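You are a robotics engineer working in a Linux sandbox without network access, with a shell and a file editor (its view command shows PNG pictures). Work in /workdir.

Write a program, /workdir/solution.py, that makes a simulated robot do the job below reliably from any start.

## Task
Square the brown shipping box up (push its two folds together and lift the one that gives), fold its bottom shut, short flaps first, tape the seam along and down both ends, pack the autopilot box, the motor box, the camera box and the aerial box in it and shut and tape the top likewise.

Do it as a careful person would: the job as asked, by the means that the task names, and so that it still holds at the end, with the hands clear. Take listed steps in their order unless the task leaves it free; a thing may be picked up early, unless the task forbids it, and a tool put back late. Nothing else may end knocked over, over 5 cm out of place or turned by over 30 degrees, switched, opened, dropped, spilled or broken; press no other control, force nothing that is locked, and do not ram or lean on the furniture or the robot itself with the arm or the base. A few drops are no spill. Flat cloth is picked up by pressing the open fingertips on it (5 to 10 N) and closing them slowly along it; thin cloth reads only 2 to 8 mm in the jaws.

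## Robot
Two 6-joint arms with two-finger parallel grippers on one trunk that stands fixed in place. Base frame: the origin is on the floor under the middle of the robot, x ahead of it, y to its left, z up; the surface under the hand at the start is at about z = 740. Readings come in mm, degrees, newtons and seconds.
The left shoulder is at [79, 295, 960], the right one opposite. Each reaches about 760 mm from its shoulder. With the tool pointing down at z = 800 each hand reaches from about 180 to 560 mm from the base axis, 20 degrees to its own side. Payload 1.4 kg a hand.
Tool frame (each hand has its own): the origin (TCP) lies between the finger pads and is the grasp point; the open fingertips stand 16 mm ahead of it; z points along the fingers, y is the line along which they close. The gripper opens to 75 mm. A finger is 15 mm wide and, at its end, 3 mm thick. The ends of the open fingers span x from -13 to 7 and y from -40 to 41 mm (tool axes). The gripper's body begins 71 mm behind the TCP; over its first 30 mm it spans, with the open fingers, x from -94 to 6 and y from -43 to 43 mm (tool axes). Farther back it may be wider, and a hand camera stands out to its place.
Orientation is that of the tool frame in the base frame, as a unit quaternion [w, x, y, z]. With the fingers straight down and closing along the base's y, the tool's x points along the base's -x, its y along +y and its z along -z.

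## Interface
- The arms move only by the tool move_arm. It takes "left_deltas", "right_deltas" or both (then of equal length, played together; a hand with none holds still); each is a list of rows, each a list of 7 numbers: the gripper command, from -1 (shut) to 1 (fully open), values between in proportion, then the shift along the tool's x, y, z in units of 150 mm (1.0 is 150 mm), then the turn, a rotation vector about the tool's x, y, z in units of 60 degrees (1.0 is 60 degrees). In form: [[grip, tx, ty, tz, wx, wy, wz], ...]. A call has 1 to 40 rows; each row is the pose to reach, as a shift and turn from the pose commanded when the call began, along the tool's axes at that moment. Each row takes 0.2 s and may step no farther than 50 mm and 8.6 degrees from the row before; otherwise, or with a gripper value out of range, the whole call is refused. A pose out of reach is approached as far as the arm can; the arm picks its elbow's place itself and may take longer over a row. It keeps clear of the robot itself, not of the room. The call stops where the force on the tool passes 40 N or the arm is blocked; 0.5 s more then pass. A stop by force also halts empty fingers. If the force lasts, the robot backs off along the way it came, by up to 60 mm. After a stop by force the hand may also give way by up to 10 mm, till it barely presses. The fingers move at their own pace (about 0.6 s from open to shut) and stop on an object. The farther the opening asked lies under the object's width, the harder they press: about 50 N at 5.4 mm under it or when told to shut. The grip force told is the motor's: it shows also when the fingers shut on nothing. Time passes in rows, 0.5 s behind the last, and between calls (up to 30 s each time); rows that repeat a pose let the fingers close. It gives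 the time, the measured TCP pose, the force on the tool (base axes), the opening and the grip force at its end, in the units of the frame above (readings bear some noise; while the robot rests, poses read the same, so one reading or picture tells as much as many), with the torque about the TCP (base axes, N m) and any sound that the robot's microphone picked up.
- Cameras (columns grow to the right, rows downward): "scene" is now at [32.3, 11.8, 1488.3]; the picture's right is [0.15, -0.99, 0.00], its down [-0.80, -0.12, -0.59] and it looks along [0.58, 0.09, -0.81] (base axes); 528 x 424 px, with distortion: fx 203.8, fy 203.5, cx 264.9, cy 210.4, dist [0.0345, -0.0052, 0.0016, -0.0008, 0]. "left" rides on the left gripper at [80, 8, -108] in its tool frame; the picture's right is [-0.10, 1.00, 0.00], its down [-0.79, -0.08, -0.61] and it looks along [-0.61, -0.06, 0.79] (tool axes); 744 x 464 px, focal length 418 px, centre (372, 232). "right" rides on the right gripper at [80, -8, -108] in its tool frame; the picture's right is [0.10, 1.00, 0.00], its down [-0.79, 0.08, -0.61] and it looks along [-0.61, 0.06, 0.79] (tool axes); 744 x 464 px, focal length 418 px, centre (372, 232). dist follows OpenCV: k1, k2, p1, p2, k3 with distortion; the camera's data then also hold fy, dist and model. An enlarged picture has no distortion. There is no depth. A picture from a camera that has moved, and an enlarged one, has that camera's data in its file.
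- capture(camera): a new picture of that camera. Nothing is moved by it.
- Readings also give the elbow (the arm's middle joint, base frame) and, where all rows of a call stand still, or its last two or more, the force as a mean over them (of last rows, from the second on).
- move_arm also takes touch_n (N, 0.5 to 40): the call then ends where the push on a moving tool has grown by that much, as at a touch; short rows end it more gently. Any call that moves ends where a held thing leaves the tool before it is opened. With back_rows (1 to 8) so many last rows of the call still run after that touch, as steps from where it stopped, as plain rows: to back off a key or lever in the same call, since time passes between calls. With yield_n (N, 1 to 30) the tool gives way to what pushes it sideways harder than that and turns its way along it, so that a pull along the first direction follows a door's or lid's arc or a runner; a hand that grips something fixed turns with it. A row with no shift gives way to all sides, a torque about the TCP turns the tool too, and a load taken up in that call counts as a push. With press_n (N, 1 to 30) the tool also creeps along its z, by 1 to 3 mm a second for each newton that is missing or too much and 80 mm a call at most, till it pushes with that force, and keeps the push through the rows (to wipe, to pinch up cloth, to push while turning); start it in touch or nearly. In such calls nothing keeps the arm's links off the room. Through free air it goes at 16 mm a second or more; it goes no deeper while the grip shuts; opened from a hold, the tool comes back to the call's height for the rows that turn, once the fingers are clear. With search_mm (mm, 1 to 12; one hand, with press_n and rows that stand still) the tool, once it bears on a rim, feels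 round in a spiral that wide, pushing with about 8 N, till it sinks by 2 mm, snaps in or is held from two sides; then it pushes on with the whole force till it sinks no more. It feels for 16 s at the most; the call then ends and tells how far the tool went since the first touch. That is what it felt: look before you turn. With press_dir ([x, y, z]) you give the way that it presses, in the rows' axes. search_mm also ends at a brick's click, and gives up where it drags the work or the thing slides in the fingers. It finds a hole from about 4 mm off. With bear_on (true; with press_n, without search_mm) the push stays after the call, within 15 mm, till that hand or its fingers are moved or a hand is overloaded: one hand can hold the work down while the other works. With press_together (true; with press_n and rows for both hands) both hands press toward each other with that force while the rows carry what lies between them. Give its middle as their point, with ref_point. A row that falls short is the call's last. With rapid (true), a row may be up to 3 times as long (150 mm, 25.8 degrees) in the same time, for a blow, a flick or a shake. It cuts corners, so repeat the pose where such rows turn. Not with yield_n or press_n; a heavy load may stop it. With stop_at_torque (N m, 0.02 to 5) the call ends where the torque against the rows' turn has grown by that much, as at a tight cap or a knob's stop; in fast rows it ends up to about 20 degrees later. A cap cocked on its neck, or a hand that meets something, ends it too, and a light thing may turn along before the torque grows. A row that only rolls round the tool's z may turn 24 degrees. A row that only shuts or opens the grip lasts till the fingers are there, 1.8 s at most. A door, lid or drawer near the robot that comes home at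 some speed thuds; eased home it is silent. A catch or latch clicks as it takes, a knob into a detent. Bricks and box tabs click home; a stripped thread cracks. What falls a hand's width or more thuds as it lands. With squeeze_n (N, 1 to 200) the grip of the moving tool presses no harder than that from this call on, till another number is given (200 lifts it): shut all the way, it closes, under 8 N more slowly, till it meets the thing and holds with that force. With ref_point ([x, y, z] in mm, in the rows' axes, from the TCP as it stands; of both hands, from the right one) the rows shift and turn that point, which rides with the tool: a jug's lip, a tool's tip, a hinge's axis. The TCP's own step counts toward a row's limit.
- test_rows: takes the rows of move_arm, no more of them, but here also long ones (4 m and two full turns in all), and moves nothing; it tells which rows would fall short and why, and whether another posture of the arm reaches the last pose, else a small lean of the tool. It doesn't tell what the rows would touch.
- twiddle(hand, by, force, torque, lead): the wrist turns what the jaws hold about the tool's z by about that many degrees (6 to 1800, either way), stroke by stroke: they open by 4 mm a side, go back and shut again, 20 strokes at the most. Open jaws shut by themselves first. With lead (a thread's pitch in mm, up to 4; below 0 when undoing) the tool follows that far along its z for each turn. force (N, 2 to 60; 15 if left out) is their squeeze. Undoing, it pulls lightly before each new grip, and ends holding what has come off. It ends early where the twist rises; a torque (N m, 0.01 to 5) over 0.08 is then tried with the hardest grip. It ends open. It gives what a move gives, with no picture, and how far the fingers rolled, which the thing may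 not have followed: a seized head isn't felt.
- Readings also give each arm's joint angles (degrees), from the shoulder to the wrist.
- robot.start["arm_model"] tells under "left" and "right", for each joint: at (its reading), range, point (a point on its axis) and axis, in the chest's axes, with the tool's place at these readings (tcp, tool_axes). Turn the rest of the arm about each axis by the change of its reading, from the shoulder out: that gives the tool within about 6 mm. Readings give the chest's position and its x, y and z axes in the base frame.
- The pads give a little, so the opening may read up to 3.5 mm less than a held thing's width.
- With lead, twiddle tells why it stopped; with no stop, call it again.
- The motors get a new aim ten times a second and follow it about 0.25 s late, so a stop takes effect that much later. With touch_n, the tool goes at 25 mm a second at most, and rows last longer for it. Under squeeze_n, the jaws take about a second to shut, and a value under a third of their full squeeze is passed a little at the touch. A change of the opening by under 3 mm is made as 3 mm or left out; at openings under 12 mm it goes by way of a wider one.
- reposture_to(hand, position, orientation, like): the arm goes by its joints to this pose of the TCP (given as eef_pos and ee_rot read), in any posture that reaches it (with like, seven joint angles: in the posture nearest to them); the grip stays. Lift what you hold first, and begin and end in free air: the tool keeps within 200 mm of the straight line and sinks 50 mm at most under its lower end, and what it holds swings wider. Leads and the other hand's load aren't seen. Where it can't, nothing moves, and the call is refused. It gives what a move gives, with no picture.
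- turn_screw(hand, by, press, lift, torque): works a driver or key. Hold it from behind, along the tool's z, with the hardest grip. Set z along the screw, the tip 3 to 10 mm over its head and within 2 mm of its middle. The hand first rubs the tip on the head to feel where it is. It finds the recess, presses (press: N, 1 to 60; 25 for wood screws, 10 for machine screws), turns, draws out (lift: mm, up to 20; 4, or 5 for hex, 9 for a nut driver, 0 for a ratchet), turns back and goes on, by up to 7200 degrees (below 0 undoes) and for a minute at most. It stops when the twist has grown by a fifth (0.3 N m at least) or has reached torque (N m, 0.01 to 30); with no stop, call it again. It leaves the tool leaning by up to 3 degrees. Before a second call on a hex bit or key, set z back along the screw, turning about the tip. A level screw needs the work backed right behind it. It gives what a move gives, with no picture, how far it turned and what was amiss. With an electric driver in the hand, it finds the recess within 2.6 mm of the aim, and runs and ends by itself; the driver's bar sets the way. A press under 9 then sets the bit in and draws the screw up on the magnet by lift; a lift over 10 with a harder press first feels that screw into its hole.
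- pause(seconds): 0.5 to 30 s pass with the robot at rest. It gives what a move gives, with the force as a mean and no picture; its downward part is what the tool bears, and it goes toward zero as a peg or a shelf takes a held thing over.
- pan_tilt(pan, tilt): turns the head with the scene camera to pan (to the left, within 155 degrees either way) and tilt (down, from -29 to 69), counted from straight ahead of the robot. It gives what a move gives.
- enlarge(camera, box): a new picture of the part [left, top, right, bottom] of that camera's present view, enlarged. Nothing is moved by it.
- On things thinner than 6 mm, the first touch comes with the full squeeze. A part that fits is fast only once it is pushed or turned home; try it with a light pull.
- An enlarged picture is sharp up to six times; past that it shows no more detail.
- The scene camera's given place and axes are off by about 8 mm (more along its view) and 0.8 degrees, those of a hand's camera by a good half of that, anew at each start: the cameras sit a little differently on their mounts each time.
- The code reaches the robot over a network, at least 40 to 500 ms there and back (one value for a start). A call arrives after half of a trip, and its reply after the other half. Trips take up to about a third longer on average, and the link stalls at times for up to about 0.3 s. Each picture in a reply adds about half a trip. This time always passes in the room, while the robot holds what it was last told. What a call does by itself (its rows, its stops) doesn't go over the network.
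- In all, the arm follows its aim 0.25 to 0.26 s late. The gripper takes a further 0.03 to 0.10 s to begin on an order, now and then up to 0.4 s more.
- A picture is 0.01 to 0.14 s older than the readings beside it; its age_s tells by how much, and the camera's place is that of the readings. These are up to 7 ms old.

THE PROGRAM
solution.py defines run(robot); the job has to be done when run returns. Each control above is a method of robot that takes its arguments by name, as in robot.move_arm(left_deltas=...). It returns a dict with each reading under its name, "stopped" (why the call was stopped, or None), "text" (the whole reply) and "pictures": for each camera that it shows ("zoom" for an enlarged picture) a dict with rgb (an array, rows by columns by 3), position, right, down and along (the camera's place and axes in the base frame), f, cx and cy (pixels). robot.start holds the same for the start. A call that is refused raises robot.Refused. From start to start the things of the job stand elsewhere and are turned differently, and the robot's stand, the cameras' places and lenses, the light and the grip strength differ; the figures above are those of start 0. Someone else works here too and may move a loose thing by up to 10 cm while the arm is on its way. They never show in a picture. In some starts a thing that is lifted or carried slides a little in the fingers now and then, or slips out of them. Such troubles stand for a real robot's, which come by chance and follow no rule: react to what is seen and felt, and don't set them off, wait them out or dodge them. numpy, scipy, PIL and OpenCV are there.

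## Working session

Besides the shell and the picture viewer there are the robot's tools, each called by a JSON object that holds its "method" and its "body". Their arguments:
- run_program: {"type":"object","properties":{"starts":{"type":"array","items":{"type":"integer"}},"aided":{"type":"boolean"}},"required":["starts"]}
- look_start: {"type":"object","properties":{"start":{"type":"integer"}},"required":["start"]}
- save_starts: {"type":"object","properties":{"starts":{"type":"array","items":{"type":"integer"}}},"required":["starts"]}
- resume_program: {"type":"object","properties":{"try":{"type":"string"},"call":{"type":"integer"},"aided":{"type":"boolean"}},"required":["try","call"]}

Start 0 reads:
clock: 0.0
left_eef_pos: [364.7, 206.3, 952.4]
left_ee_rot: [0.0, 0.0, 1.0, 0.003]
left_contact_force: [-0.3, -0.4, -1.1]
left_torque: [0.0, -0.01, 0.03]
left_grip_width: 75.0
left_grasp_force: 0.1
left_joint angles: [15.2, 19.9, 0.0, 87.4, 72.8, 90.3, 15.1]
left_elbow: [165.9, 271.1, 1208.0]
right_eef_pos: [320.7, -89.4, 952.8]
right_ee_rot: [0.0, -0.001, 1.0, 0.005]
right_contact_force: [-0.3, 0.0, -0.2]
right_torque: [0.0, 0.02, -0.01]
right_grip_width: 75.0
right_grasp_force: 0.1
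right_joint angles: [34.4, 21.6, 0.0, 85.0, 73.1, 89.5, 34.3]
right_elbow: [157.0, -234.0, 1205.9]
chest position: [0.1, -0.1, 959.9]
chest axes: [[1.0, 0.0, 0.0], [0.0, 1.0, 0.0], [0.0, 0.0, 1.0]]
head pan, tilt: [8.6, 54.1]
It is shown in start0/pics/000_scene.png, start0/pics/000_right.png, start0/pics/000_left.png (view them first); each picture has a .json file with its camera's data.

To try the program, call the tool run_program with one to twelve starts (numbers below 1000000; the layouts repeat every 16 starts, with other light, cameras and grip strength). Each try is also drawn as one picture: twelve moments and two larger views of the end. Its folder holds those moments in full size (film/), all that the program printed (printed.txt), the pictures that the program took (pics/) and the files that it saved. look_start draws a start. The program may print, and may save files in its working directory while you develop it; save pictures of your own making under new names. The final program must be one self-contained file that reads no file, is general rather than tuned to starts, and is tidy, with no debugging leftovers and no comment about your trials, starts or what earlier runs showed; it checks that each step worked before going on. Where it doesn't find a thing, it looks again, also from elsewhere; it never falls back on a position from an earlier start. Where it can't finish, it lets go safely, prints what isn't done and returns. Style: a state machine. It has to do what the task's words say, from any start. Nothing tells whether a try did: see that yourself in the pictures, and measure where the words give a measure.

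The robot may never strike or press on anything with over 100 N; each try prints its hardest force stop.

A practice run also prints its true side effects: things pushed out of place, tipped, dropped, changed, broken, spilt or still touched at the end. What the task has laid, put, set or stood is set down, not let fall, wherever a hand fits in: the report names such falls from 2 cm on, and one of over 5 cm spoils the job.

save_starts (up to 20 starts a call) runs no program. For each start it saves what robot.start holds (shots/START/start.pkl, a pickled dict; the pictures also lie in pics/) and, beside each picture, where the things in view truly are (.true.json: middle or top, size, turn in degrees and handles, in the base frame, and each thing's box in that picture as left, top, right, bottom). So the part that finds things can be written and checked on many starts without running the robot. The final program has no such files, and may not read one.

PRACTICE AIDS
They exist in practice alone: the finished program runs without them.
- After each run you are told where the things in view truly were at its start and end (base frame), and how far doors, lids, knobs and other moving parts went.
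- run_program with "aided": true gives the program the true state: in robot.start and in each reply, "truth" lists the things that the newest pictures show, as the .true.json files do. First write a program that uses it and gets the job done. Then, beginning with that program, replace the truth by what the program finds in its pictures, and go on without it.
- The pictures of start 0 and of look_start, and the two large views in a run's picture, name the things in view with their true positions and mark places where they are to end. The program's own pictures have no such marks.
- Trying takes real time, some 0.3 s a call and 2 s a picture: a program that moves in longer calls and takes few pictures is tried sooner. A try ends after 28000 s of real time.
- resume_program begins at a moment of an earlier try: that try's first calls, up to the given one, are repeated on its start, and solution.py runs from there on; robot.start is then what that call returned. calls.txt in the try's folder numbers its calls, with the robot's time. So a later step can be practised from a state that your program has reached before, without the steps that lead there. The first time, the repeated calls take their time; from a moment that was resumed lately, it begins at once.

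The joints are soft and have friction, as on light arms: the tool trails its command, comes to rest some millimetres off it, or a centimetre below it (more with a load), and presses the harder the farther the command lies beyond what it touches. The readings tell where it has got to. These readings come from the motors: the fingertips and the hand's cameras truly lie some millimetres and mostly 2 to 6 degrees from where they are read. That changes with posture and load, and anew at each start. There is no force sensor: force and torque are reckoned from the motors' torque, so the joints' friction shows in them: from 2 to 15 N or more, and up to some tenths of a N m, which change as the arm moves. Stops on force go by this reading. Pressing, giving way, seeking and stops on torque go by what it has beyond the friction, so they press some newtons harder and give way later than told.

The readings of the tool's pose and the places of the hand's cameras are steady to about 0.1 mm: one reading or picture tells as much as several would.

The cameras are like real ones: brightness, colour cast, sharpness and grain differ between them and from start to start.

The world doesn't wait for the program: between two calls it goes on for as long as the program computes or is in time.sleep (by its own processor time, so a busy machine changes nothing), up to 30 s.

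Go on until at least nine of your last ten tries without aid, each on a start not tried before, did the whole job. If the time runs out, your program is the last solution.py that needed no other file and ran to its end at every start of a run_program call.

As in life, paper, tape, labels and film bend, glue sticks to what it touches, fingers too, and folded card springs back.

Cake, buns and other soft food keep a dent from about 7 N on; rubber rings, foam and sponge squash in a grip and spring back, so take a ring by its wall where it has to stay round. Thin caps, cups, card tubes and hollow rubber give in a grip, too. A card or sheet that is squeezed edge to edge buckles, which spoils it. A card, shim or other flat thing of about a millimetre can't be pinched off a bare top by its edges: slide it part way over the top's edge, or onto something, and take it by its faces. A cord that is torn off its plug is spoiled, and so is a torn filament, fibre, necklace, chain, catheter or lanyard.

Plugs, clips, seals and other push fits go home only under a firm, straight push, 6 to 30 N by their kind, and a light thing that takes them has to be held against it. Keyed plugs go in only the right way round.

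```bash
cd /workdir; ls -laR . | head -60; nproc; free -g; python3 -c "import numpy, scipy, cv2, PIL; print(numpy.__version__, scipy.__version__, cv2.__version__, PIL.__version__)"; python3 --version; cat start0/pics/*.json
```

```text
.:
total 16
drwxr-xr-x  4 agent agent 4096 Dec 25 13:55 .
drwxr-xr-x 22 root  root  4096 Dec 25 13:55 ..
drwxr-xr-x  2 agent agent 4096 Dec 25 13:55 pics
drwxr-xr-x  3 agent agent 4096 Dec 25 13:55 start0

./pics:
total 8
drwxr-xr-x 2 agent agent 4096 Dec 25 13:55 .
drwxr-xr-x 4 agent agent 4096 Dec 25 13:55 ..

./start0:
total 12
drwxr-xr-x 3 agent agent 4096 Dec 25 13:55 .
drwxr-xr-x 4 agent agent 4096 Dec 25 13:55 ..
drwxr-xr-x 2 agent agent 4096 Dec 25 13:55 pics

./start0/pics:
total 1128
drwxr-xr-x 2 agent agent   4096 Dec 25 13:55 .
drwxr-xr-x 3 agent agent   4096 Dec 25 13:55 ..
-rw-r--r-- 1 agent agent    197 Jan  1  1970 000_left.json
-rw-r--r-- 1 agent agent 465712 Jan  1  1970 000_left.png
-rw-r--r-- 1 agent agent    195 Jan  1  1970 000_right.json
-rw-r--r-- 1 agent agent 388161 Jan  1  1970 000_right.png
-rw-r--r-- 1 agent agent    271 Jan  1  1970 000_scene.json
-rw-r--r-- 1 agent agent 276692 Jan  1  1970 000_scene.png
2
               total        used        free      shared  buff/cache   available
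Mem:               3           0           3           0           0           3
Swap:              0           0           0
2.3.5 1.16.1 4.12.0 12.3.0
Python 3.13.15
{"position": [285.5, 213.5, 1059.5], "right": [0.0983, 0.9951, 0.0058], "down": [0.7872, -0.0814, 0.6114], "along": [0.6089, -0.0556, -0.7913], "f": 417.5, "cx": 372.0, "cy": 232.0, "age_s": 0.099}{"position": [241.9, -98.6, 1059.9], "right": [-0.099, 0.9951, 0.0109], "down": [0.7875, 0.0716, 0.6122], "along": [0.6084, 0.0692, -0.7906], "f": 417.5, "cx": 372.0, "cy": 232.0, "age_s": 0.105}{"position": [32.3, 11.8, 1488.3], "right": [0.1489, -0.9888, 0.0], "down": [-0.8007, -0.1206, -0.5868], "along": [0.5803, 0.0874, -0.8097], "f": 203.8, "cx": 264.9, "cy": 210.4, "fy": 203.5, "dist": [0.0345, -0.0052, 0.0016, -0.0008, 0], "model": "radial", "age_s": 0.1}
```

View /workdir/start0/pics/000_scene.png

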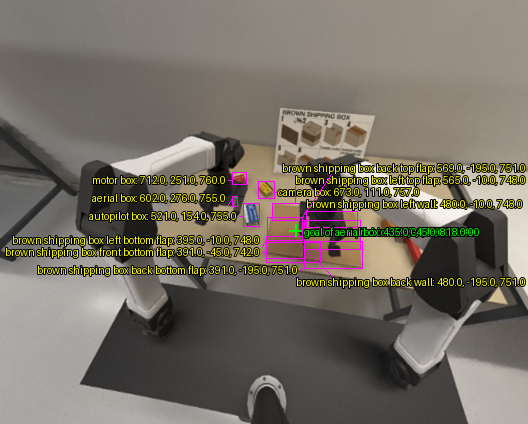

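View /workdir/start0/pics/000_right.png

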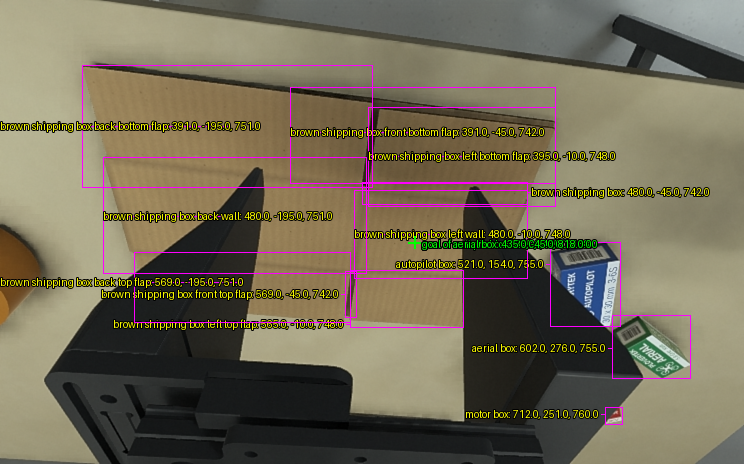

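View /workdir/start0/pics/000_left.png

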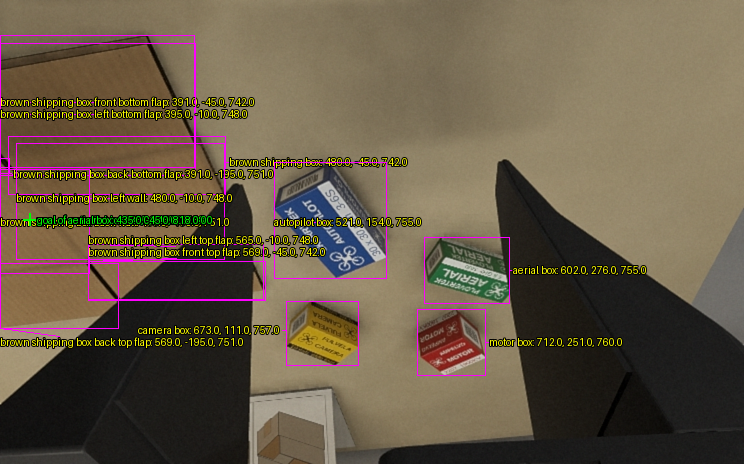

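{"method": "save_starts", "body": {"starts": [0,1,2,3,4,5,6,7,8,9,10,11,12,13,14,15]}}

```text
shots/0: start.pkl, pics/000_scene.true.json, pics/000_right.true.json, pics/000_left.true.json
shots/1: start.pkl, pics/000_scene.true.json, pics/000_right.true.json, pics/000_left.true.json
shots/2: start.pkl, pics/000_scene.true.json, pics/000_right.true.json, pics/000_left.true.json
shots/3: start.pkl, pics/000_scene.true.json, pics/000_right.true.json, pics/000_left.true.json
shots/4: start.pkl, pics/000_scene.true.json, pics/000_right.true.json, pics/000_left.true.json
shots/5: start.pkl, pics/000_scene.true.json, pics/000_right.true.json, pics/000_left.true.json
shots/6: start.pkl, pics/000_scene.true.json, pics/000_right.true.json, pics/000_left.true.json
shots/7: start.pkl, pics/000_scene.true.json, pics/000_right.true.json, pics/000_left.true.json
shots/8: start.pkl, pics/000_scene.true.json, pics/000_right.true.json, pics/000_left.true.json
shots/9: start.pkl, pics/000_scene.true.json, pics/000_right.true.json, pics/000_left.true.json
shots/10: start.pkl, pics/000_scene.true.json, pics/000_right.true.json, pics/000_left.true.json
shots/11: start.pkl, pics/000_scene.true.json, pics/000_right.true.json, pics/000_left.true.json
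shots/12: start.pkl, pics/000_scene.true.json, pics/000_right.true.json, pics/000_left.true.json
shots/13: start.pkl, pics/000_scene.true.json, pics/000_right.true.json, pics/000_left.true.json
shots/14: start.pkl, pics/000_scene.true.json, pics/000_right.true.json, pics/000_left.true.json
shots/15: start.pkl, pics/000_scene.true.json, pics/000_right.true.json, pics/000_left.true.json
```

```bash
cd /workdir; ls -R shots/0; cat shots/0/pics/000_scene.true.json; echo; python3 -c "
import pickle, numpy as np
s=pickle.load(open('shots/0/start.pkl','rb'))
for k,v in s.items():
    if k=='pictures':
        for c,p in v.items(): print(c,{a:(b if a!='rgb' else b.shape) for a,b in p.items()})
    else: print(k,':',v)
"
```

```text
shots/0:
pics
start.pkl

shots/0/pics:
000_left.json
000_left.png
000_left.true.json
000_right.json
000_right.png
000_right.true.json
000_scene.json
000_scene.png
000_scene.true.json
{"time_s": 0.0, "things": [{"name": "brown shipping box", "centre": [480.0, -45.0, 742.0], "size": [220.0, 101.0, 4.0], "yaw": -90.0, "tilt": 0, "foot_top_z": [740.0, 743.0]}, {"name": "autopilot box", "centre": [521.0, 154.0, 755.0], "size": [95.0, 54.0, 30.0], "yaw": -159.0, "tilt": 0, "foot_top_z": [740.0, 770.0], "box": [243, 203, 259, 226]}, {"name": "brown shipping box inside", "top": [435.0, -45.0, 818.0], "size": [208.0, 138.0], "yaw": -90.0}, {"name": "motor box", "centre": [712.0, 251.0, 760.0], "size": [55.0, 50.0, 40.0], "yaw": 121.0, "tilt": 0, "foot_top_z": [740.0, 780.0], "box": [232, 172, 246, 184]}, {"name": "camera box", "centre": [673.0, 111.0, 757.0], "size": [65.0, 45.0, 35.0], "yaw": 44.0, "tilt": 0, "foot_top_z": [740.0, 775.0], "box": [258, 181, 274, 198]}, {"name": "aerial box", "centre": [602.0, 276.0, 755.0], "size": [85.0, 36.0, 30.0], "yaw":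 -121.0, "tilt": 0, "foot_top_z": [740.0, 770.0], "box": [232, 196, 237, 206]}, {"name": "brown shipping box front bottom flap", "centre": [391.0, -45.0, 742.0], "handles": [[361.0, -9.0, 742.0]], "moves": "turns", "axis": [0.0, 1.0, 0.0], "pivot": [429.0, -45.0, 742.0], "now": 0.0, "shut_open": [90.0, 0.0], "box": [266, 242, 320, 262]}, {"name": "brown shipping box left bottom flap", "centre": [395.0, -10.0, 748.0], "handles": [[365.0, -34.0, 749.0]], "moves": "turns", "axis": [0.0, -1.0, 0.03], "pivot": [433.0, -10.0, 748.0], "now": 0.0, "shut_open": [90.0, 0.0], "box": [266, 236, 304, 258]}, {"name": "brown shipping box back bottom flap", "centre": [391.0, -195.0, 751.0], "handles": [[361.0, -231.0, 751.0]], "moves": "turns", "axis": [0.0, -1.0, 0.0], "pivot": [429.0, -195.0, 751.0], "now": 0.0, "shut_open": [90.0, 0.0], "box": [304, 241, 362, 268]}, {"name": "brown shipping box left wall", "centre": [480.0, -10.0, 748.0], "moves": "turns", "axis": [-1.0, 0.0, 0.0], "pivot": [480.0, -85.0, 749.0], "now": 2.0, "shut_open": [90.0, 0.0], "box": [267, 217, 302, 240]}, {"name": "brown shipping box back wall", "centre": [480.0, -195.0, 751.0], "moves": "turns", "axis": [-1.0, 0.0, 0.0], "pivot": [480.0, -305.0, 749.0], "now": 178.0, "shut_open": [90.0, 0.0], "box": [304, 220, 360, 249]}, {"name": "brown shipping box front top flap", "centre": [569.0, -45.0, 742.0], "handles": [[599.0, -45.0, 742.0]], "moves": "turns", "axis": [0.0, -1.0, 0.0], "pivot": [531.0, -45.0, 742.0], "now": 0.0, "shut_open": [90.0, 0.0]}, {"name": "brown shipping box left top flap", "centre": [565.0, -10.0, 748.0], "handles": [[595.0, -10.0, 748.0]], "moves": "turns", "axis": [0.0, 1.0, -0.03], "pivot": [527.0, -10.0, 748.0], "now": 0.0, "shut_open": [90.0, 0.0], "box": [272, 203, 299, 220]}, {"name":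 "brown shipping box back top flap", "centre": [569.0, -195.0, 751.0], "handles": [[599.0, -195.0, 751.0]], "moves": "turns", "axis": [0.0, 1.0, 0.0], "pivot": [531.0, -195.0, 751.0], "now": 0.0, "shut_open": [90.0, 0.0], "box": [306, 211, 357, 227]}]}
stopped : None
text : clock: 0.0
left_eef_pos: [364.7, 206.3, 952.4]
left_ee_rot: [0.0, 0.0, 1.0, 0.003]
left_contact_force: [-0.3, -0.4, -1.1]
left_torque: [0.0, -0.01, 0.03]
left_grip_width: 75.0
left_grasp_force: 0.1
left_joint angles: [15.2, 19.9, 0.0, 87.4, 72.8, 90.3, 15.1]
left_elbow: [165.9, 271.1, 1208.0]
right_eef_pos: [320.7, -89.4, 952.8]
right_ee_rot: [0.0, -0.001, 1.0, 0.005]
right_contact_force: [-0.3, 0.0, -0.2]
right_torque: [0.0, 0.02, -0.01]
right_grip_width: 75.0
right_grasp_force: 0.1
right_joint angles: [34.4, 21.6, 0.0, 85.0, 73.1, 89.5, 34.3]
right_elbow: [157.0, -234.0, 1205.9]
chest position: [0.1, -0.1, 959.9]
chest axes: [[1.0, 0.0, 0.0], [0.0, 1.0, 0.0], [0.0, 0.0, 1.0]]
head pan, tilt: [8.6, 54.1]
clock : 0.0
left_eef_pos : [364.7, 206.3, 952.4]
left_ee_rot : [0.0, 0.0, 1.0, 0.003]
left_contact_force : [-0.3, -0.4, -1.1]
left_torque : [0.0, -0.01, 0.03]
left_grip_width : 75.0
left_grasp_force : 0.1
left_joint angles : [15.2, 19.9, 0.0, 87.4, 72.8, 90.3, 15.1]
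left_elbow : [165.9, 271.1, 1208.0]
right_eef_pos : [320.7, -89.4, 952.8]
right_ee_rot : [0.0, -0.001, 1.0, 0.005]
right_contact_force : [-0.3, 0.0, -0.2]
right_torque : [0.0, 0.02, -0.01]
right_grip_width : 75.0
right_grasp_force : 0.1
right_joint angles : [34.4, 21.6, 0.0, 85.0, 73.1, 89.5, 34.3]
right_elbow : [157.0, -234.0, 1205.9]
chest position : [0.1, -0.1, 959.9]
chest axes : [[1.0, 0.0, 0.0], [0.0, 1.0, 0.0], [0.0, 0.0, 1.0]]
head pan, tilt : [8.6, 54.1]
scene {'position': array([  32.3,   11.8, 1488.3]), 'right': array([ 0.1489, -0.9888,  0.    ]), 'down': array([-0.8007, -0.1206, -0.5868]), 'along': array([ 0.5803,  0.0874, -0.8097]), 'f': 203.8, 'cx': 264.9, 'cy': 210.4, 'fy': 203.5, 'dist': array([ 0.0345, -0.0052,  0.0016, -0.0008,  0.    ]), 'model': 'radial', 'age_s': 0.1, 'rgb': (424, 528, 3)}
right {'position': array([ 241.9,  -98.6, 1059.9]), 'right': array([-0.099 ,  0.9951,  0.0109]), 'down': array([0.7875, 0.0716, 0.6122]), 'along': array([ 0.6084,  0.0692, -0.7906]), 'f': 417.5, 'cx': 372.0, 'cy': 232.0, 'age_s': 0.105, 'rgb': (464, 744, 3)}
left {'position': array([ 285.5,  213.5, 1059.5]), 'right': array([0.0983, 0.9951, 0.0058]), 'down': array([ 0.7872, -0.0814,  0.6114]), 'along': array([ 0.6089, -0.0556, -0.7913]), 'f': 417.5, 'cx': 372.0, 'cy': 232.0, 'age_s': 0.099, 'rgb': (464, 744, 3)}
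arm_model : {'left': {'at': [15.19, 19.93, 0.0, 87.4, 72.76, 90.31, 15.15], 'range': [[-148.0, 173.0], [-88.0, 118.0], [0.0, 0.0], [2.0, 175.0], [-88.0, 88.0], [2.0, 178.0], [-118.0, 118.0]], 'point': [[60.0, 300.0, -40.9], [79.3, 294.7, 0.0], [79.3, 294.7, 0.0], [166.1, 271.2, 248.2], [409.1, 205.2, 232.5], [447.1, 194.9, 158.5], [409.0, 205.4, 123.2]], 'axis': [[0.0, 0.0, -1.0], [0.262, 0.9651, 0.0], [0.0, 0.0, 0.0], [0.262, 0.9651, 0.0], [0.262, 0.9651, 0.0], [0.9651, -0.262, -0.0015], [0.0, -0.0055, 1.0]], 'slides': [False, False, False, False, False, False, False], 'tcp': [365.0, 206.2, -7.8], 'tool_axes': [[-1.0, 0.0008, 0.0], [0.0008, 1.0, 0.0055], [0.0, 0.0055, -1.0]]}, 'right': {'at': [34.4, 21.56, 0.0, 85.05, 73.07, 89.49, 34.33], 'range': [[-148.0, 173.0], [-88.0, 118.0], [0.0, 0.0], [2.0, 175.0], [-88.0, 88.0], [2.0, 178.0], [-118.0, 118.0]], 'point': [[60.0, -300.0, -40.9], [76.5, -288.7, 0.0], [76.5, -288.7, 0.0], [156.5, -233.9, 245.5], [364.4, -91.5, 233.0], [397.3, -69.0, 159.2], [364.7, -90.9, 123.7]], 'axis': [[0.0, 0.0, 1.0], [-0.565, 0.8251, 0.0], [0.0, 0.0, 0.0], [-0.565, 0.8251, 0.0], [-0.565, 0.8251, 0.0], [-0.8251, -0.565, -0.0056], [-0.0004, 0.0106, -0.9999]], 'slides': [False, False, False, False, False, False, False], 'tcp': [320.7, -89.6, -7.3], 'tool_axes': [[-1.0, -0.0013, 0.0004], [-0.0013, 0.9999, 0.0106], [-0.0004, 0.0106, -0.9999]]}}
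```

```bash
cd /workdir; python3 -c "
import pickle, numpy as np, json, cv2
ims=[]
for i in range(16):
    s=pickle.load(open(f'shots/{i}/start.pkl','rb'))
    ims.append(s['pictures']['scene']['rgb'][60:330,100:460])
    T={}
    for c in ['scene','left','right']:
        for t in json.load(open(f'shots/{i}/pics/000_{c}.true.json'))['things']:
            T[t['name']]=t
    print('---',i, s['left_eef_pos'],s['right_eef_pos'], s['head pan, tilt'], s['chest position'])
    for n,t in T.items():
        if 'flap' in n or 'wall' in n: continue
        print('  ',n,t.get('centre',t.get('top')),t.get('size'),t.get('yaw'),t.get('tilt'))
M=np.vstack([np.hstack(ims[r*4:r*4+4]) for r in range(4)])
cv2.imwrite('mont.png',M[:,:,::-1])
"
```

```text
--- 0 [364.7, 206.3, 952.4] [320.7, -89.4, 952.8] [8.6, 54.1] [0.1, -0.1, 959.9]
   brown shipping box [480.0, -45.0, 742.0] [220.0, 101.0, 4.0] -90.0 0
   autopilot box [521.0, 154.0, 755.0] [95.0, 54.0, 30.0] -159.0 0
   brown shipping box inside [435.0, -45.0, 818.0] [208.0, 138.0] -90.0 None
   motor box [712.0, 251.0, 760.0] [55.0, 50.0, 40.0] 121.0 0
   camera box [673.0, 111.0, 757.0] [65.0, 45.0, 35.0] 44.0 0
   aerial box [602.0, 276.0, 755.0] [85.0, 36.0, 30.0] -121.0 0
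--- 1 [308.6, 370.3, 950.7] [309.5, -286.4, 978.8] [-24.8, 60.9] [-0.1, 0.0, 960.1]
   autopilot box [307.0, 15.0, 755.0] [95.0, 54.0, 30.0] -75.0 0
   brown shipping box inside [377.0, -313.0, 818.0] [208.0, 138.0] -1.0 None
   motor box [243.0, -93.0, 760.0] [55.0, 50.0, 40.0] -96.0 0
   camera box [407.0, 35.0, 757.0] [65.0, 45.0, 35.0] 126.0 0
   aerial box [556.0, 53.0, 755.0] [85.0, 36.0, 30.0] -120.0 0
   red tape gun [420.0, -653.0, 769.0] [307.0, 125.0, 58.0] -20.0 0
--- 2 [274.0, 12.9, 954.3] [308.9, -244.8, 990.1] [-12.1, 62.2] [-0.1, 0.1, 959.8]
   brown shipping box [433.0, -257.0, 742.0] [220.0, 101.0, 4.0] -90.0 0
   autopilot box [479.0, 141.0, 755.0] [95.0, 54.0, 30.0] -3.0 0
   brown shipping box inside [389.0, -258.0, 818.0] [208.0, 138.0] -90.0 None
   motor box [324.0, 155.0, 760.0] [55.0, 50.0, 40.0] 19.0 0
   camera box [385.0, -77.0, 757.0] [65.0, 45.0, 35.0] 33.0 0
   aerial box [539.0, 46.0, 755.0] [85.0, 36.0, 30.0] -146.0 0
--- 3 [355.3, 237.7, 953.5] [313.0, -109.6, 953.3] [-2.9, 61.3] [0.1, -0.1, 960.0]
   brown shipping box [433.0, -64.0, 742.0] [220.0, 101.0, 4.0] -90.0 0
   autopilot box [334.0, 151.0, 755.0] [95.0, 54.0, 30.0] 113.0 0
   brown shipping box inside [389.0, -64.0, 818.0] [208.0, 138.0] -90.0 None
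   motor box [576.0, 230.0, 760.0] [55.0, 50.0, 40.0] 79.0 0
   camera box [478.0, 144.0, 757.0] [65.0, 45.0, 35.0] 5.0 0
   aerial box [615.0, 132.0, 755.0] [85.0, 36.0, 30.0] -86.0 0
--- 4 [343.0, 193.4, 953.3] [263.4, -73.0, 976.4] [8.5, 62.5] [-0.1, -0.2, 960.2]
   brown shipping box [406.0, -73.0, 742.0] [220.0, 101.0, 4.0] -60.0 0
   autopilot box [319.0, 166.0, 755.0] [95.0, 54.0, 30.0] 80.0 0
   brown shipping box inside [367.0, -96.0, 818.0] [208.0, 138.0] -60.0 None
   motor box [428.0, 309.0, 760.0] [55.0, 50.0, 40.0] 86.0 0
   camera box [341.0, 288.0, 757.0] [65.0, 45.0, 35.0] -178.0 0
   aerial box [480.0, 168.0, 755.0] [85.0, 36.0, 30.0] -115.0 0
--- 5 [333.8, 514.3, 955.6] [305.7, -133.7, 953.8] [-6.7, 51.9] [0.1, -0.1, 959.9]
   brown shipping box [365.0, -161.0, 742.0] [220.0, 101.0, 4.0] -78.0 0
   autopilot box [351.0, 182.0, 755.0] [95.0, 54.0, 30.0] -93.0 0
   brown shipping box inside [321.0, -170.0, 818.0] [208.0, 138.0] -78.0 None
   motor box [647.0, 125.0, 760.0] [55.0, 50.0, 40.0] 15.0 0
   camera box [528.0, 95.0, 757.0] [65.0, 45.0, 35.0] -65.0 0
   aerial box [477.0, 302.0, 755.0] [85.0, 36.0, 30.0] -38.0 0
--- 6 [260.0, 76.2, 1010.5] [362.8, -300.3, 953.6] [-19.4, 64.3] [-0.1, 0.1, 959.9]
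   brown shipping box [279.0, -163.0, 742.0] [220.0, 101.0, 4.0] -76.0 0
   autopilot box [461.0, -108.0, 755.0] [95.0, 54.0, 30.0] 83.0 0
   brown shipping box inside [236.0, -174.0, 818.0] [208.0, 138.0] -76.0 None
   motor box [404.0, 94.0, 760.0] [55.0, 50.0, 40.0] 108.0 0
   camera box [302.0, 110.0, 757.0] [65.0, 45.0, 35.0] 57.0 0
   aerial box [573.0, 82.0, 755.0] [85.0, 36.0, 30.0] -11.0 0
   red tape gun [417.0, -525.0, 769.0] [307.0, 125.0, 58.0] -4.0 0
   leaflet [699.0, -212.0, 873.0] [420.0, 193.0, 265.0] -78.0 0
--- 7 [258.8, 467.9, 993.9] [356.4, -169.3, 952.3] [7.9, 58.9] [-0.0, 0.1, 960.1]
   brown shipping box [517.0, -102.0, 742.0] [220.0, 101.0, 4.0] -82.0 0
   autopilot box [574.0, 237.0, 755.0] [95.0, 54.0, 30.0] 15.0 0
   brown shipping box inside [473.0, -108.0, 818.0] [208.0, 138.0] -82.0 None
   motor box [379.0, 159.0, 760.0] [55.0, 50.0, 40.0] -34.0 0
   camera box [491.0, 109.0, 757.0] [65.0, 45.0, 35.0] 153.0 0
   aerial box [611.0, 132.0, 755.0] [85.0, 36.0, 30.0] 28.0 0
--- 8 [327.5, 219.6, 952.7] [269.5, -46.4, 953.9] [6.7, 57.6] [-0.0, 0.2, 960.0]
   brown shipping box [432.0, -5.0, 742.0] [220.0, 101.0, 4.0] -74.0 0
   autopilot box [319.0, 204.0, 755.0] [95.0, 54.0, 30.0] -103.0 0
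   brown shipping box inside [389.0, -17.0, 818.0] [208.0, 138.0] -74.0 None
   motor box [700.0, 182.0, 760.0] [55.0, 50.0, 40.0] 86.0 0
   camera box [434.0, 303.0, 757.0] [65.0, 45.0, 35.0] -150.0 0
   aerial box [536.0, 270.0, 755.0] [85.0, 36.0, 30.0] 127.0 0
--- 9 [295.1, 410.4, 950.1] [367.0, -306.5, 952.2] [-22.0, 56.6] [-0.1, -0.1, 959.8]
   brown shipping box [439.0, -217.0, 742.0] [220.0, 101.0, 4.0] -60.0 0
   autopilot box [618.0, 56.0, 755.0] [95.0, 54.0, 30.0] 27.0 0
   brown shipping box inside [400.0, -239.0, 818.0] [208.0, 138.0] -60.0 None
   motor box [471.0, -26.0, 760.0] [55.0, 50.0, 40.0] -90.0 0
   camera box [331.0, 7.0, 757.0] [65.0, 45.0, 35.0] -120.0 0
   aerial box [367.0, 169.0, 755.0] [85.0, 36.0, 30.0] 8.0 0
   leaflet [759.0, -245.0, 873.0] [420.0, 193.0, 265.0] -84.0 0
   red tape gun [575.0, -629.0, 769.0] [307.0, 125.0, 58.0] -2.0 0
--- 10 [332.5, 517.7, 953.9] [293.3, -159.1, 996.5] [6.6, 60.6] [-0.1, -0.0, 960.2]
   autopilot box [303.0, 138.0, 755.0] [95.0, 54.0, 30.0] -158.0 0
   brown shipping box inside [340.0, -159.0, 818.0] [208.0, 138.0] -5.0 None
   motor box [379.0, 233.0, 760.0] [55.0, 50.0, 40.0] -9.0 0
   camera box [422.0, 124.0, 757.0] [65.0, 45.0, 35.0] -176.0 0
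   aerial box [539.0, 126.0, 755.0] [85.0, 36.0, 30.0] 7.0 0
   red tape gun [414.0, -470.0, 769.0] [307.0, 125.0, 58.0] -10.0 0
--- 11 [366.1, 463.6, 952.1] [284.5, -174.0, 1021.9] [-12.2, 48.9] [0.1, 0.1, 960.0]
   brown shipping box [420.0, -237.0, 742.0] [220.0, 101.0, 4.0] -101.0 0
   autopilot box [427.0, 19.0, 755.0] [95.0, 54.0, 30.0] -172.0 0
   brown shipping box inside [377.0, -229.0, 818.0] [208.0, 138.0] -101.0 None
   motor box [641.0, 4.0, 760.0] [55.0, 50.0, 40.0] -121.0 0
   camera box [499.0, 112.0, 757.0] [65.0, 45.0, 35.0] 165.0 0
   aerial box [611.0, 157.0, 755.0] [85.0, 36.0, 30.0] -99.0 0
--- 12 [301.5, 256.6, 1003.3] [271.4, -7.0, 953.6] [19.9, 60.2] [0.2, 0.0, 960.2]
   brown shipping box [460.0, 26.0, 742.0] [220.0, 101.0, 4.0] -81.0 0
   autopilot box [297.0, 362.0, 755.0] [95.0, 54.0, 30.0] 94.0 0
   brown shipping box inside [416.0, 19.0, 818.0] [208.0, 138.0] -81.0 None
   motor box [429.0, 304.0, 760.0] [55.0, 50.0, 40.0] -36.0 0
   camera box [603.0, 285.0, 757.0] [65.0, 45.0, 35.0] -61.0 0
   aerial box [256.0, 121.0, 755.0] [85.0, 36.0, 30.0] -14.0 0
--- 13 [250.7, 477.8, 1011.4] [254.8, -95.9, 1018.7] [-2.8, 57.5] [-0.2, -0.1, 960.0]
   brown shipping box [546.0, -91.0, 742.0] [220.0, 101.0, 4.0] -114.0 0
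   autopilot box [555.0, 270.0, 755.0] [95.0, 54.0, 30.0] -180.0 0
   brown shipping box inside [505.0, -73.0, 818.0] [208.0, 138.0] -114.0 None
   motor box [742.0, 173.0, 760.0] [55.0, 50.0, 40.0] -57.0 0
   camera box [522.0, 129.0, 757.0] [65.0, 45.0, 35.0] -35.0 0
   aerial box [414.0, 181.0, 755.0] [85.0, 36.0, 30.0] -175.0 0
--- 14 [295.1, 413.5, 985.9] [325.0, -224.4, 953.3] [-2.1, 60.9] [0.1, 0.0, 960.0]
   brown shipping box [536.0, -253.0, 742.0] [220.0, 101.0, 4.0] -109.0 0
   autopilot box [379.0, 40.0, 755.0] [95.0, 54.0, 30.0] -156.0 0
   brown shipping box inside [494.0, -239.0, 818.0] [208.0, 138.0] -109.0 None
   motor box [500.0, 53.0, 760.0] [55.0, 50.0, 40.0] 118.0 0
   camera box [338.0, -90.0, 757.0] [65.0, 45.0, 35.0] -161.0 0
   aerial box [565.0, 204.0, 755.0] [85.0, 36.0, 30.0] -149.0 0
--- 15 [355.8, 169.0, 953.5] [315.5, -106.6, 953.7] [9.9, 54.6] [0.0, 0.0, 960.1]
   brown shipping box [523.0, -105.0, 742.0] [220.0, 101.0, 4.0] -96.0 0
   autopilot box [482.0, 142.0, 755.0] [95.0, 54.0, 30.0] -44.0 0
   brown shipping box inside [479.0, -101.0, 818.0] [208.0, 138.0] -96.0 None
   motor box [442.0, 344.0, 760.0] [55.0, 50.0, 40.0] -57.0 0
   camera box [638.0, 44.0, 757.0] [65.0, 45.0, 35.0] 52.0 0
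   aerial box [656.0, 183.0, 755.0] [85.0, 36.0, 30.0] 163.0 0
```

View /workdir/mont.png

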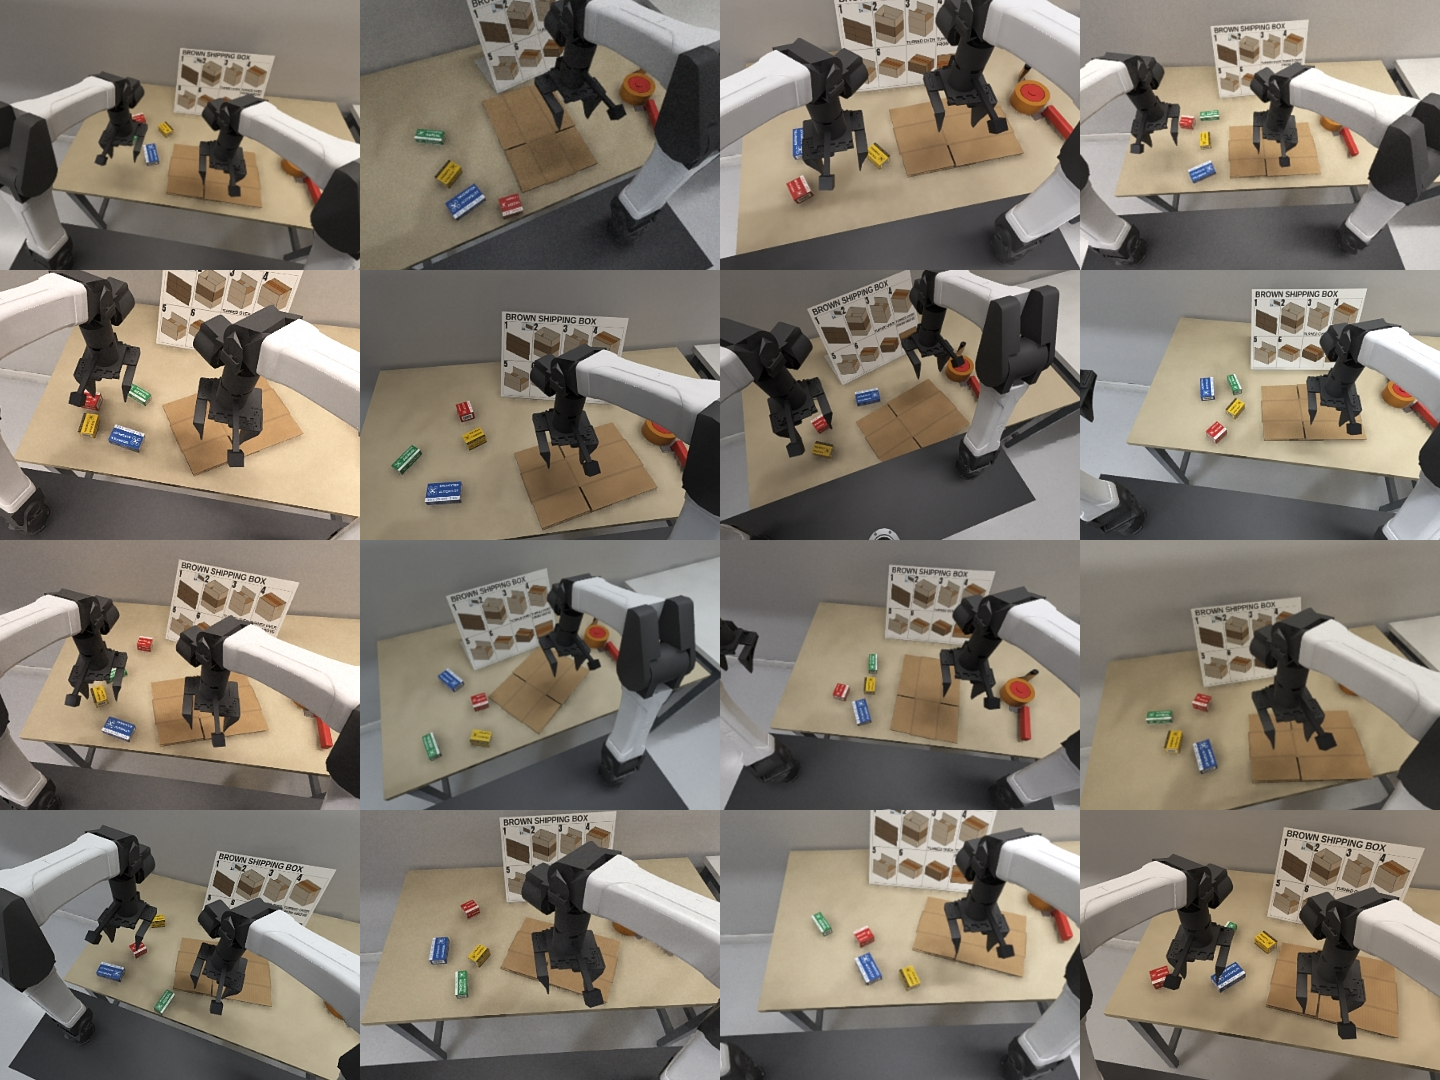

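```bash
cd /workdir; cat > solution.py <<'EOF'
import numpy as np, cv2, json
from scipy.spatial.transform import Rotation as Rot

def save(r, name, key):
    cv2.imwrite(name + '.png', r['pictures'][key]['rgb'][:, :, ::-1])

def run(robot):
    s = robot.start
    print(json.dumps(s.get('truth'), default=str))
    print([a for a in dir(robot) if not a.startswith('_')])
    r = robot.reposture_to(hand='left', position=[250, 520, 1050], orientation=[0, 0, 1, 0])
    print(r['text'])
    r = robot.reposture_to(hand='right', position=[200, -600, 1100], orientation=[0, 0, 1, 0])
    print(r['text'])
    r = robot.pan_tilt(pan=-10, tilt=50)
    print(r['text'], r['pictures'].keys())
    r = robot.capture(camera='scene')
    print(r.keys())
    print(json.dumps(r.get('truth'), default=str))
    r = robot.enlarge(camera='scene', box=[180, 100, 340, 220])
    print(r['text'], {k: (v if k != 'rgb' else v.shape) for k, v in r['pictures']['zoom'].items()})
    r = robot.enlarge(camera='scene', box=[200, 120, 290, 190])
    r = robot.enlarge(camera='scene', box=[250, 120, 340, 190])
    r = robot.enlarge(camera='scene', box=[200, 200, 400, 340])
    r = robot.enlarge(camera='scene', box=[310, 200, 420, 320])
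EOF
```

```text
(no output)
```

{"method": "run_program", "body": {"starts": [10], "aided": true}}

```text
start 10: the program crashed; ended at 0 s after 1 calls; force stops 0; side effects: none; picture: runs/002_start10/film.png
truly, at the start (base frame, mm): autopilot box middle [303.0, 138.0, 755.0], turned -158.0 degrees; brown shipping box inside top [340.0, -159.0, 818.0], turned -5.0 degrees; motor box middle [379.0, 233.0, 760.0], turned -9.0 degrees; camera box middle [422.0, 124.0, 757.0], turned -176.0 degrees; aerial box middle [539.0, 126.0, 755.0], turned 7.0 degrees; brown shipping box left bottom flap middle [301.0, -196.0, 748.0], turned to 0.0 degrees (shut 90.0, open 0.0); brown shipping box left wall middle [309.0, -111.0, 748.0], turned to 2.0 degrees (shut 90.0, open 0.0); brown shipping box front bottom flap middle [336.0, -203.0, 742.0], turned to 0.0 degrees (shut 90.0, open 0.0); brown shipping box left top flap middle [317.0, -26.0, 748.0], turned to 0.0 degrees (shut 90.0, open 0.0); brown shipping box front top flap middle [352.0, -26.0, 742.0], turned to 0.0 degrees (shut 90.0, open 0.0); brown shipping box back bottom flap middle [485.0, -217.0, 751.0], turned to 0.0 degrees (shut 90.0, open 0.0); brown shipping box back wall middle [493.0, -128.0, 751.0], turned to 178.0 degrees (shut 90.0, open 0.0); brown shipping box back top flap middle [502.0, -40.0, 751.0], turned to 0.0 degrees (shut 90.0, open 0.0); red tape gun middle [414.0, -470.0, 769.0], turned -10.0 degrees
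truly, at the end (base frame, mm): autopilot box middle [303.0, 138.0, 755.0], turned -158.0 degrees; brown shipping box inside top [340.0, -159.0, 818.0], turned -5.0 degrees; motor box middle [379.0, 233.0, 760.0], turned -9.0 degrees; camera box middle [422.0, 124.0, 757.0], turned -176.0 degrees; aerial box middle [539.0, 126.0, 755.0], turned 7.0 degrees; brown shipping box left bottom flap middle [301.0, -196.0, 748.0], turned to 0.0 degrees (shut 90.0, open 0.0); brown shipping box left wall middle [309.0, -111.0, 748.0], turned to 2.0 degrees (shut 90.0, open 0.0); brown shipping box front bottom flap middle [336.0, -203.0, 742.0], turned to 0.0 degrees (shut 90.0, open 0.0); brown shipping box left top flap middle [317.0, -26.0, 748.0], turned to 0.0 degrees (shut 90.0, open 0.0); brown shipping box front top flap middle [352.0, -26.0, 742.0], turned to 0.0 degrees (shut 90.0, open 0.0); brown shipping box back bottom flap middle [485.0, -217.0, 751.0], turned to 0.0 degrees (shut 90.0, open 0.0); brown shipping box back wall middle [493.0, -128.0, 751.0], turned to 178.0 degrees (shut 90.0, open 0.0); brown shipping box back top flap middle [502.0, -40.0, 751.0], turned to 0.0 degrees (shut 90.0, open 0.0); red tape gun middle [414.0, -470.0, 769.0], turned -10.0 degrees
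truly, parts that move: brown shipping box left bottom flap turns from 90 (shut) to 0 (open) degrees: 0 at the start, 0 to 0 on the way, 0 at the end; brown shipping box left wall turns from 90 (shut) to 0 (open) degrees: 2 at the start, 2 to 2 on the way, 2 at the end; brown shipping box front bottom flap turns from 90 (shut) to 0 (open) degrees: 0 at the start, 0 to 0 on the way, 0 at the end; brown shipping box left top flap turns from 90 (shut) to 0 (open) degrees: 0 at the start, 0 to 0 on the way, 0 at the end; brown shipping box front top flap turns from 90 (shut) to 0 (open) degrees: 0 at the start, 0 to 0 on the way, 0 at the end; brown shipping box back bottom flap turns from 90 (shut) to 0 (open) degrees: 0 at the start, 0 to 0 on the way, 0 at the end; brown shipping box back wall turns from 90 (shut) to 0 (open) degrees: 178 at the start, 178 to 178 on the way, 178 at the end; brown shipping box back top flap turns from 90 (shut) to 0 (open) degrees: 0 at the start, 0 to 0 on the way, 0 at the end
9.0]], "moves": "turns", "axis": [1.0, -0.09, 0.03], "pivot": [305.0, -158.0, 748.0], "now": 0.0, "shut_open": [90.0, 0.0]}, {"name": "brown shipping box left wall", "centre": [309.0, -111.0, 748.0], "moves": "turns", "axis": [-0.09, -1.0, 0.0], "pivot": [384.0, -118.0, 749.0], "now": 2.0, "shut_open": [90.0, 0.0]}, {"name": "brown shipping box front bottom flap", "centre": [336.0, -203.0, 742.0], "handles": [[298.0, -229.0, 742.0]], "moves": "turns", "axis": [-1.0, 0.09, 0.0], "pivot": [339.0, -165.0, 742.0], "now": 0.0, "shut_open": [90.0, 0.0]}, {"name": "brown shipping box left top flap", "centre": [317.0, -26.0, 748.0], "handles": [[320.0, 3.0, 748.0]], "moves": "turns", "axis": [-1.0, 0.09, -0.03], "pivot": [313.0, -65.0, 748.0], "now": 0.0, "shut_open": [90.0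, 0.0]}, {"name": "brown shipping box front top flap", "centre": [352.0, -26.0, 742.0], "handles": [[355.0, 4.0, 742.0]], "moves": "turns", "axis": [1.0, -0.09, 0.0], "pivot": [349.0, -64.0, 742.0], "now": 0.0, "shut_open": [90.0, 0.0]}, {"name": "brown shipping box back bottom flap", "centre": [485.0, -217.0, 751.0], "handles": [[518.0, -250.0, 751.0]], "moves": "turns", "axis": [1.0, -0.09, 0.0], "pivot": [489.0, -179.0, 751.0], "now": 0.0, "shut_open": [90.0, 0.0]}, {"name": "brown shipping box back wall", "centre": [493.0, -128.0, 751.0], "moves": "turns", "axis": [-0.09, -1.0, 0.0], "pivot": [603.0, -138.0, 749.0], "now": 178.0, "shut_open": [90.0, 0.0]}, {"name": "brown shipping box back top flap", "centre": [502.0, -40.0, 751.0], "handles": [[504.0, -10.0, 751.0]], "moves": "turns", "axis": [-1.0, 0.09, 0.0], "pivot": [498.0, -78.0, 751.0], "now": 0.0, "shut_open": [90.0, 0.0]}, {"name": "red tape gun", "centre": [414.0, -470.0, 769.0], "size": [307.0, 125.0, 58.0], "yaw": -10.0, "tilt": 0, "foot_top_z": [740.0, 798.0], "handles": [[319.0, -471.0, 769.0]]}]
['Refused', 'start']
Traceback (most recent call last):
  File "solution.py", line 11, in run
    r = robot.reposture_to(hand='left', position=[250, 520, 1050], orientation=[0, 0, 1, 0])
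Refused: it found no way there; nothing moved
```

```bash
mkdir -p /workdir/dev; cd /workdir; cat > dev/kin0.py <<'EOF'
import pickle, numpy as np
from scipy.spatial.transform import Rotation as Rot
np.set_printoptions(precision=3, suppress=True, linewidth=150)
for i in [0,1,5]:
  s=pickle.load(open(f'shots/{i}/start.pkl','rb'))
  for h in ['left','right']:
    m=s['arm_model'][h]
    P=np.array(m['point']);A=np.array(m['axis']);at=np.array(m['at']);tcp=np.array(m['tcp']);R=np.array(m['tool_axes']).T
    q0=np.array([0,0,0,90,0,90,0.])
    # move to q0
    for j in range(7):
        if j==2: continue
        a=A[j]/np.linalg.norm(A[j]); r=Rot.from_rotvec(a*np.radians(q0[j]-at[j])).as_matrix()
        p=P[j].copy()
        for k in range(j+1,7):
            P[k]=p+r@(P[k]-p);A[k]=r@A[k]
        tcp=p+r@(tcp-p);R=r@R
    print(i,h);print(np.hstack([P,A]));print(tcp,R.T.ravel())
EOF
python3 dev/kin0.py; ls runs/002_start10; cat runs/002_start10/calls.txt
```

```text
0 left
[[ 60.    300.    -40.9     0.      0.     -1.   ]
 [ 80.014 299.942  -0.     -0.      1.      0.   ]
 [ 80.014 299.942  -0.      0.      0.      0.   ]
 [ 79.949 300.004 263.988  -0.      1.      0.   ]
 [324.999 299.981 324.007  -0.      1.     -0.   ]
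 [398.937 299.998 363.494  -0.     -0.      1.   ]
 [434.299 299.959 324.029  -1.      0.     -0.   ]]
[565.307 300.    280.046] [ 0.  0. -1.  0.  1.  0.  1. -0.  0.]
0 right
[[  60.    -300.     -40.9      0.       0.       1.   ]
 [  79.998 -299.998   -0.      -0.       1.       0.   ]
 [  79.998 -299.998   -0.       0.       0.       0.   ]
 [  79.968 -299.983  263.957   -0.       1.       0.   ]
 [ 325.019 -299.943  324.012   -0.       1.       0.   ]
 [ 399.04  -299.965  363.457    0.       0.      -1.   ]
 [ 434.322 -299.928  323.988    1.       0.       0.   ]]
[ 565.349 -299.947  280.05 ] [ 0. -0. -1. -0.  1. -0.  1.  0.  0.]
1 left
[[ 60.    300.    -40.9     0.      0.     -1.   ]
 [ 80.012 299.935   0.      0.      1.      0.   ]
 [ 80.012 299.935   0.      0.      0.      0.   ]
 [ 79.977 299.977 263.947   0.      1.      0.   ]
 [325.004 300.007 323.982   0.      1.     -0.   ]
 [399.021 300.024 363.421   0.      0.      1.   ]
 [434.313 299.967 323.973  -1.      0.      0.   ]]
[565.261 299.974 279.947] [-0.  0. -1.  0.  1.  0.  1. -0. -0.]
1 right
[[  60.    -300.     -40.9      0.       0.       1.   ]
 [  80.02  -299.952   -0.       0.       1.       0.   ]
 [  80.02  -299.952   -0.       0.       0.       0.   ]
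 [  79.948 -299.941  264.03     0.       1.       0.   ]
 [ 324.981 -299.979  323.983    0.       1.       0.   ]
 [ 398.991 -299.973  363.513    0.      -0.      -1.   ]
 [ 434.281 -300.059  323.986    1.      -0.       0.   ]]
[ 565.276 -299.985  279.961] [ 0.  0. -1.  0.  1.  0.  1. -0.  0.]
5 left
[[ 60.    300.    -40.9     0.      0.     -1.   ]
 [ 79.969 300.007  -0.     -0.      1.      0.   ]
 [ 79.969 300.007  -0.      0.      0.      0.   ]
 [ 80.044 299.997 263.991  -0.      1.      0.   ]
 [325.042 299.982 323.976  -0.      1.     -0.   ]
 [399.01  299.97  363.454   0.      0.      1.   ]
 [434.349 300.015 323.964  -1.      0.      0.   ]]
[565.287 300.027 279.95 ] [-0.  0. -1.  0.  1. -0.  1. -0. -0.]
5 right
[[  60.    -300.     -40.9      0.       0.       1.   ]
 [  80.019 -300.018   -0.       0.       1.       0.   ]
 [  80.019 -300.018   -0.       0.       0.       0.   ]
 [  79.933 -299.989  263.977    0.       1.       0.   ]
 [ 324.987 -300.045  323.964    0.       1.       0.   ]
 [ 398.986 -299.998  363.498   -0.      -0.      -1.   ]
 [ 434.29  -300.069  323.962    1.      -0.      -0.   ]]
[ 565.253 -300.068  279.934] [-0. -0. -1.  0.  1.  0.  1. -0. -0.]
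film
film.png
pics
printed.txt
solution.pycat: runs/002_start10/calls.txt: No such file or directory
```

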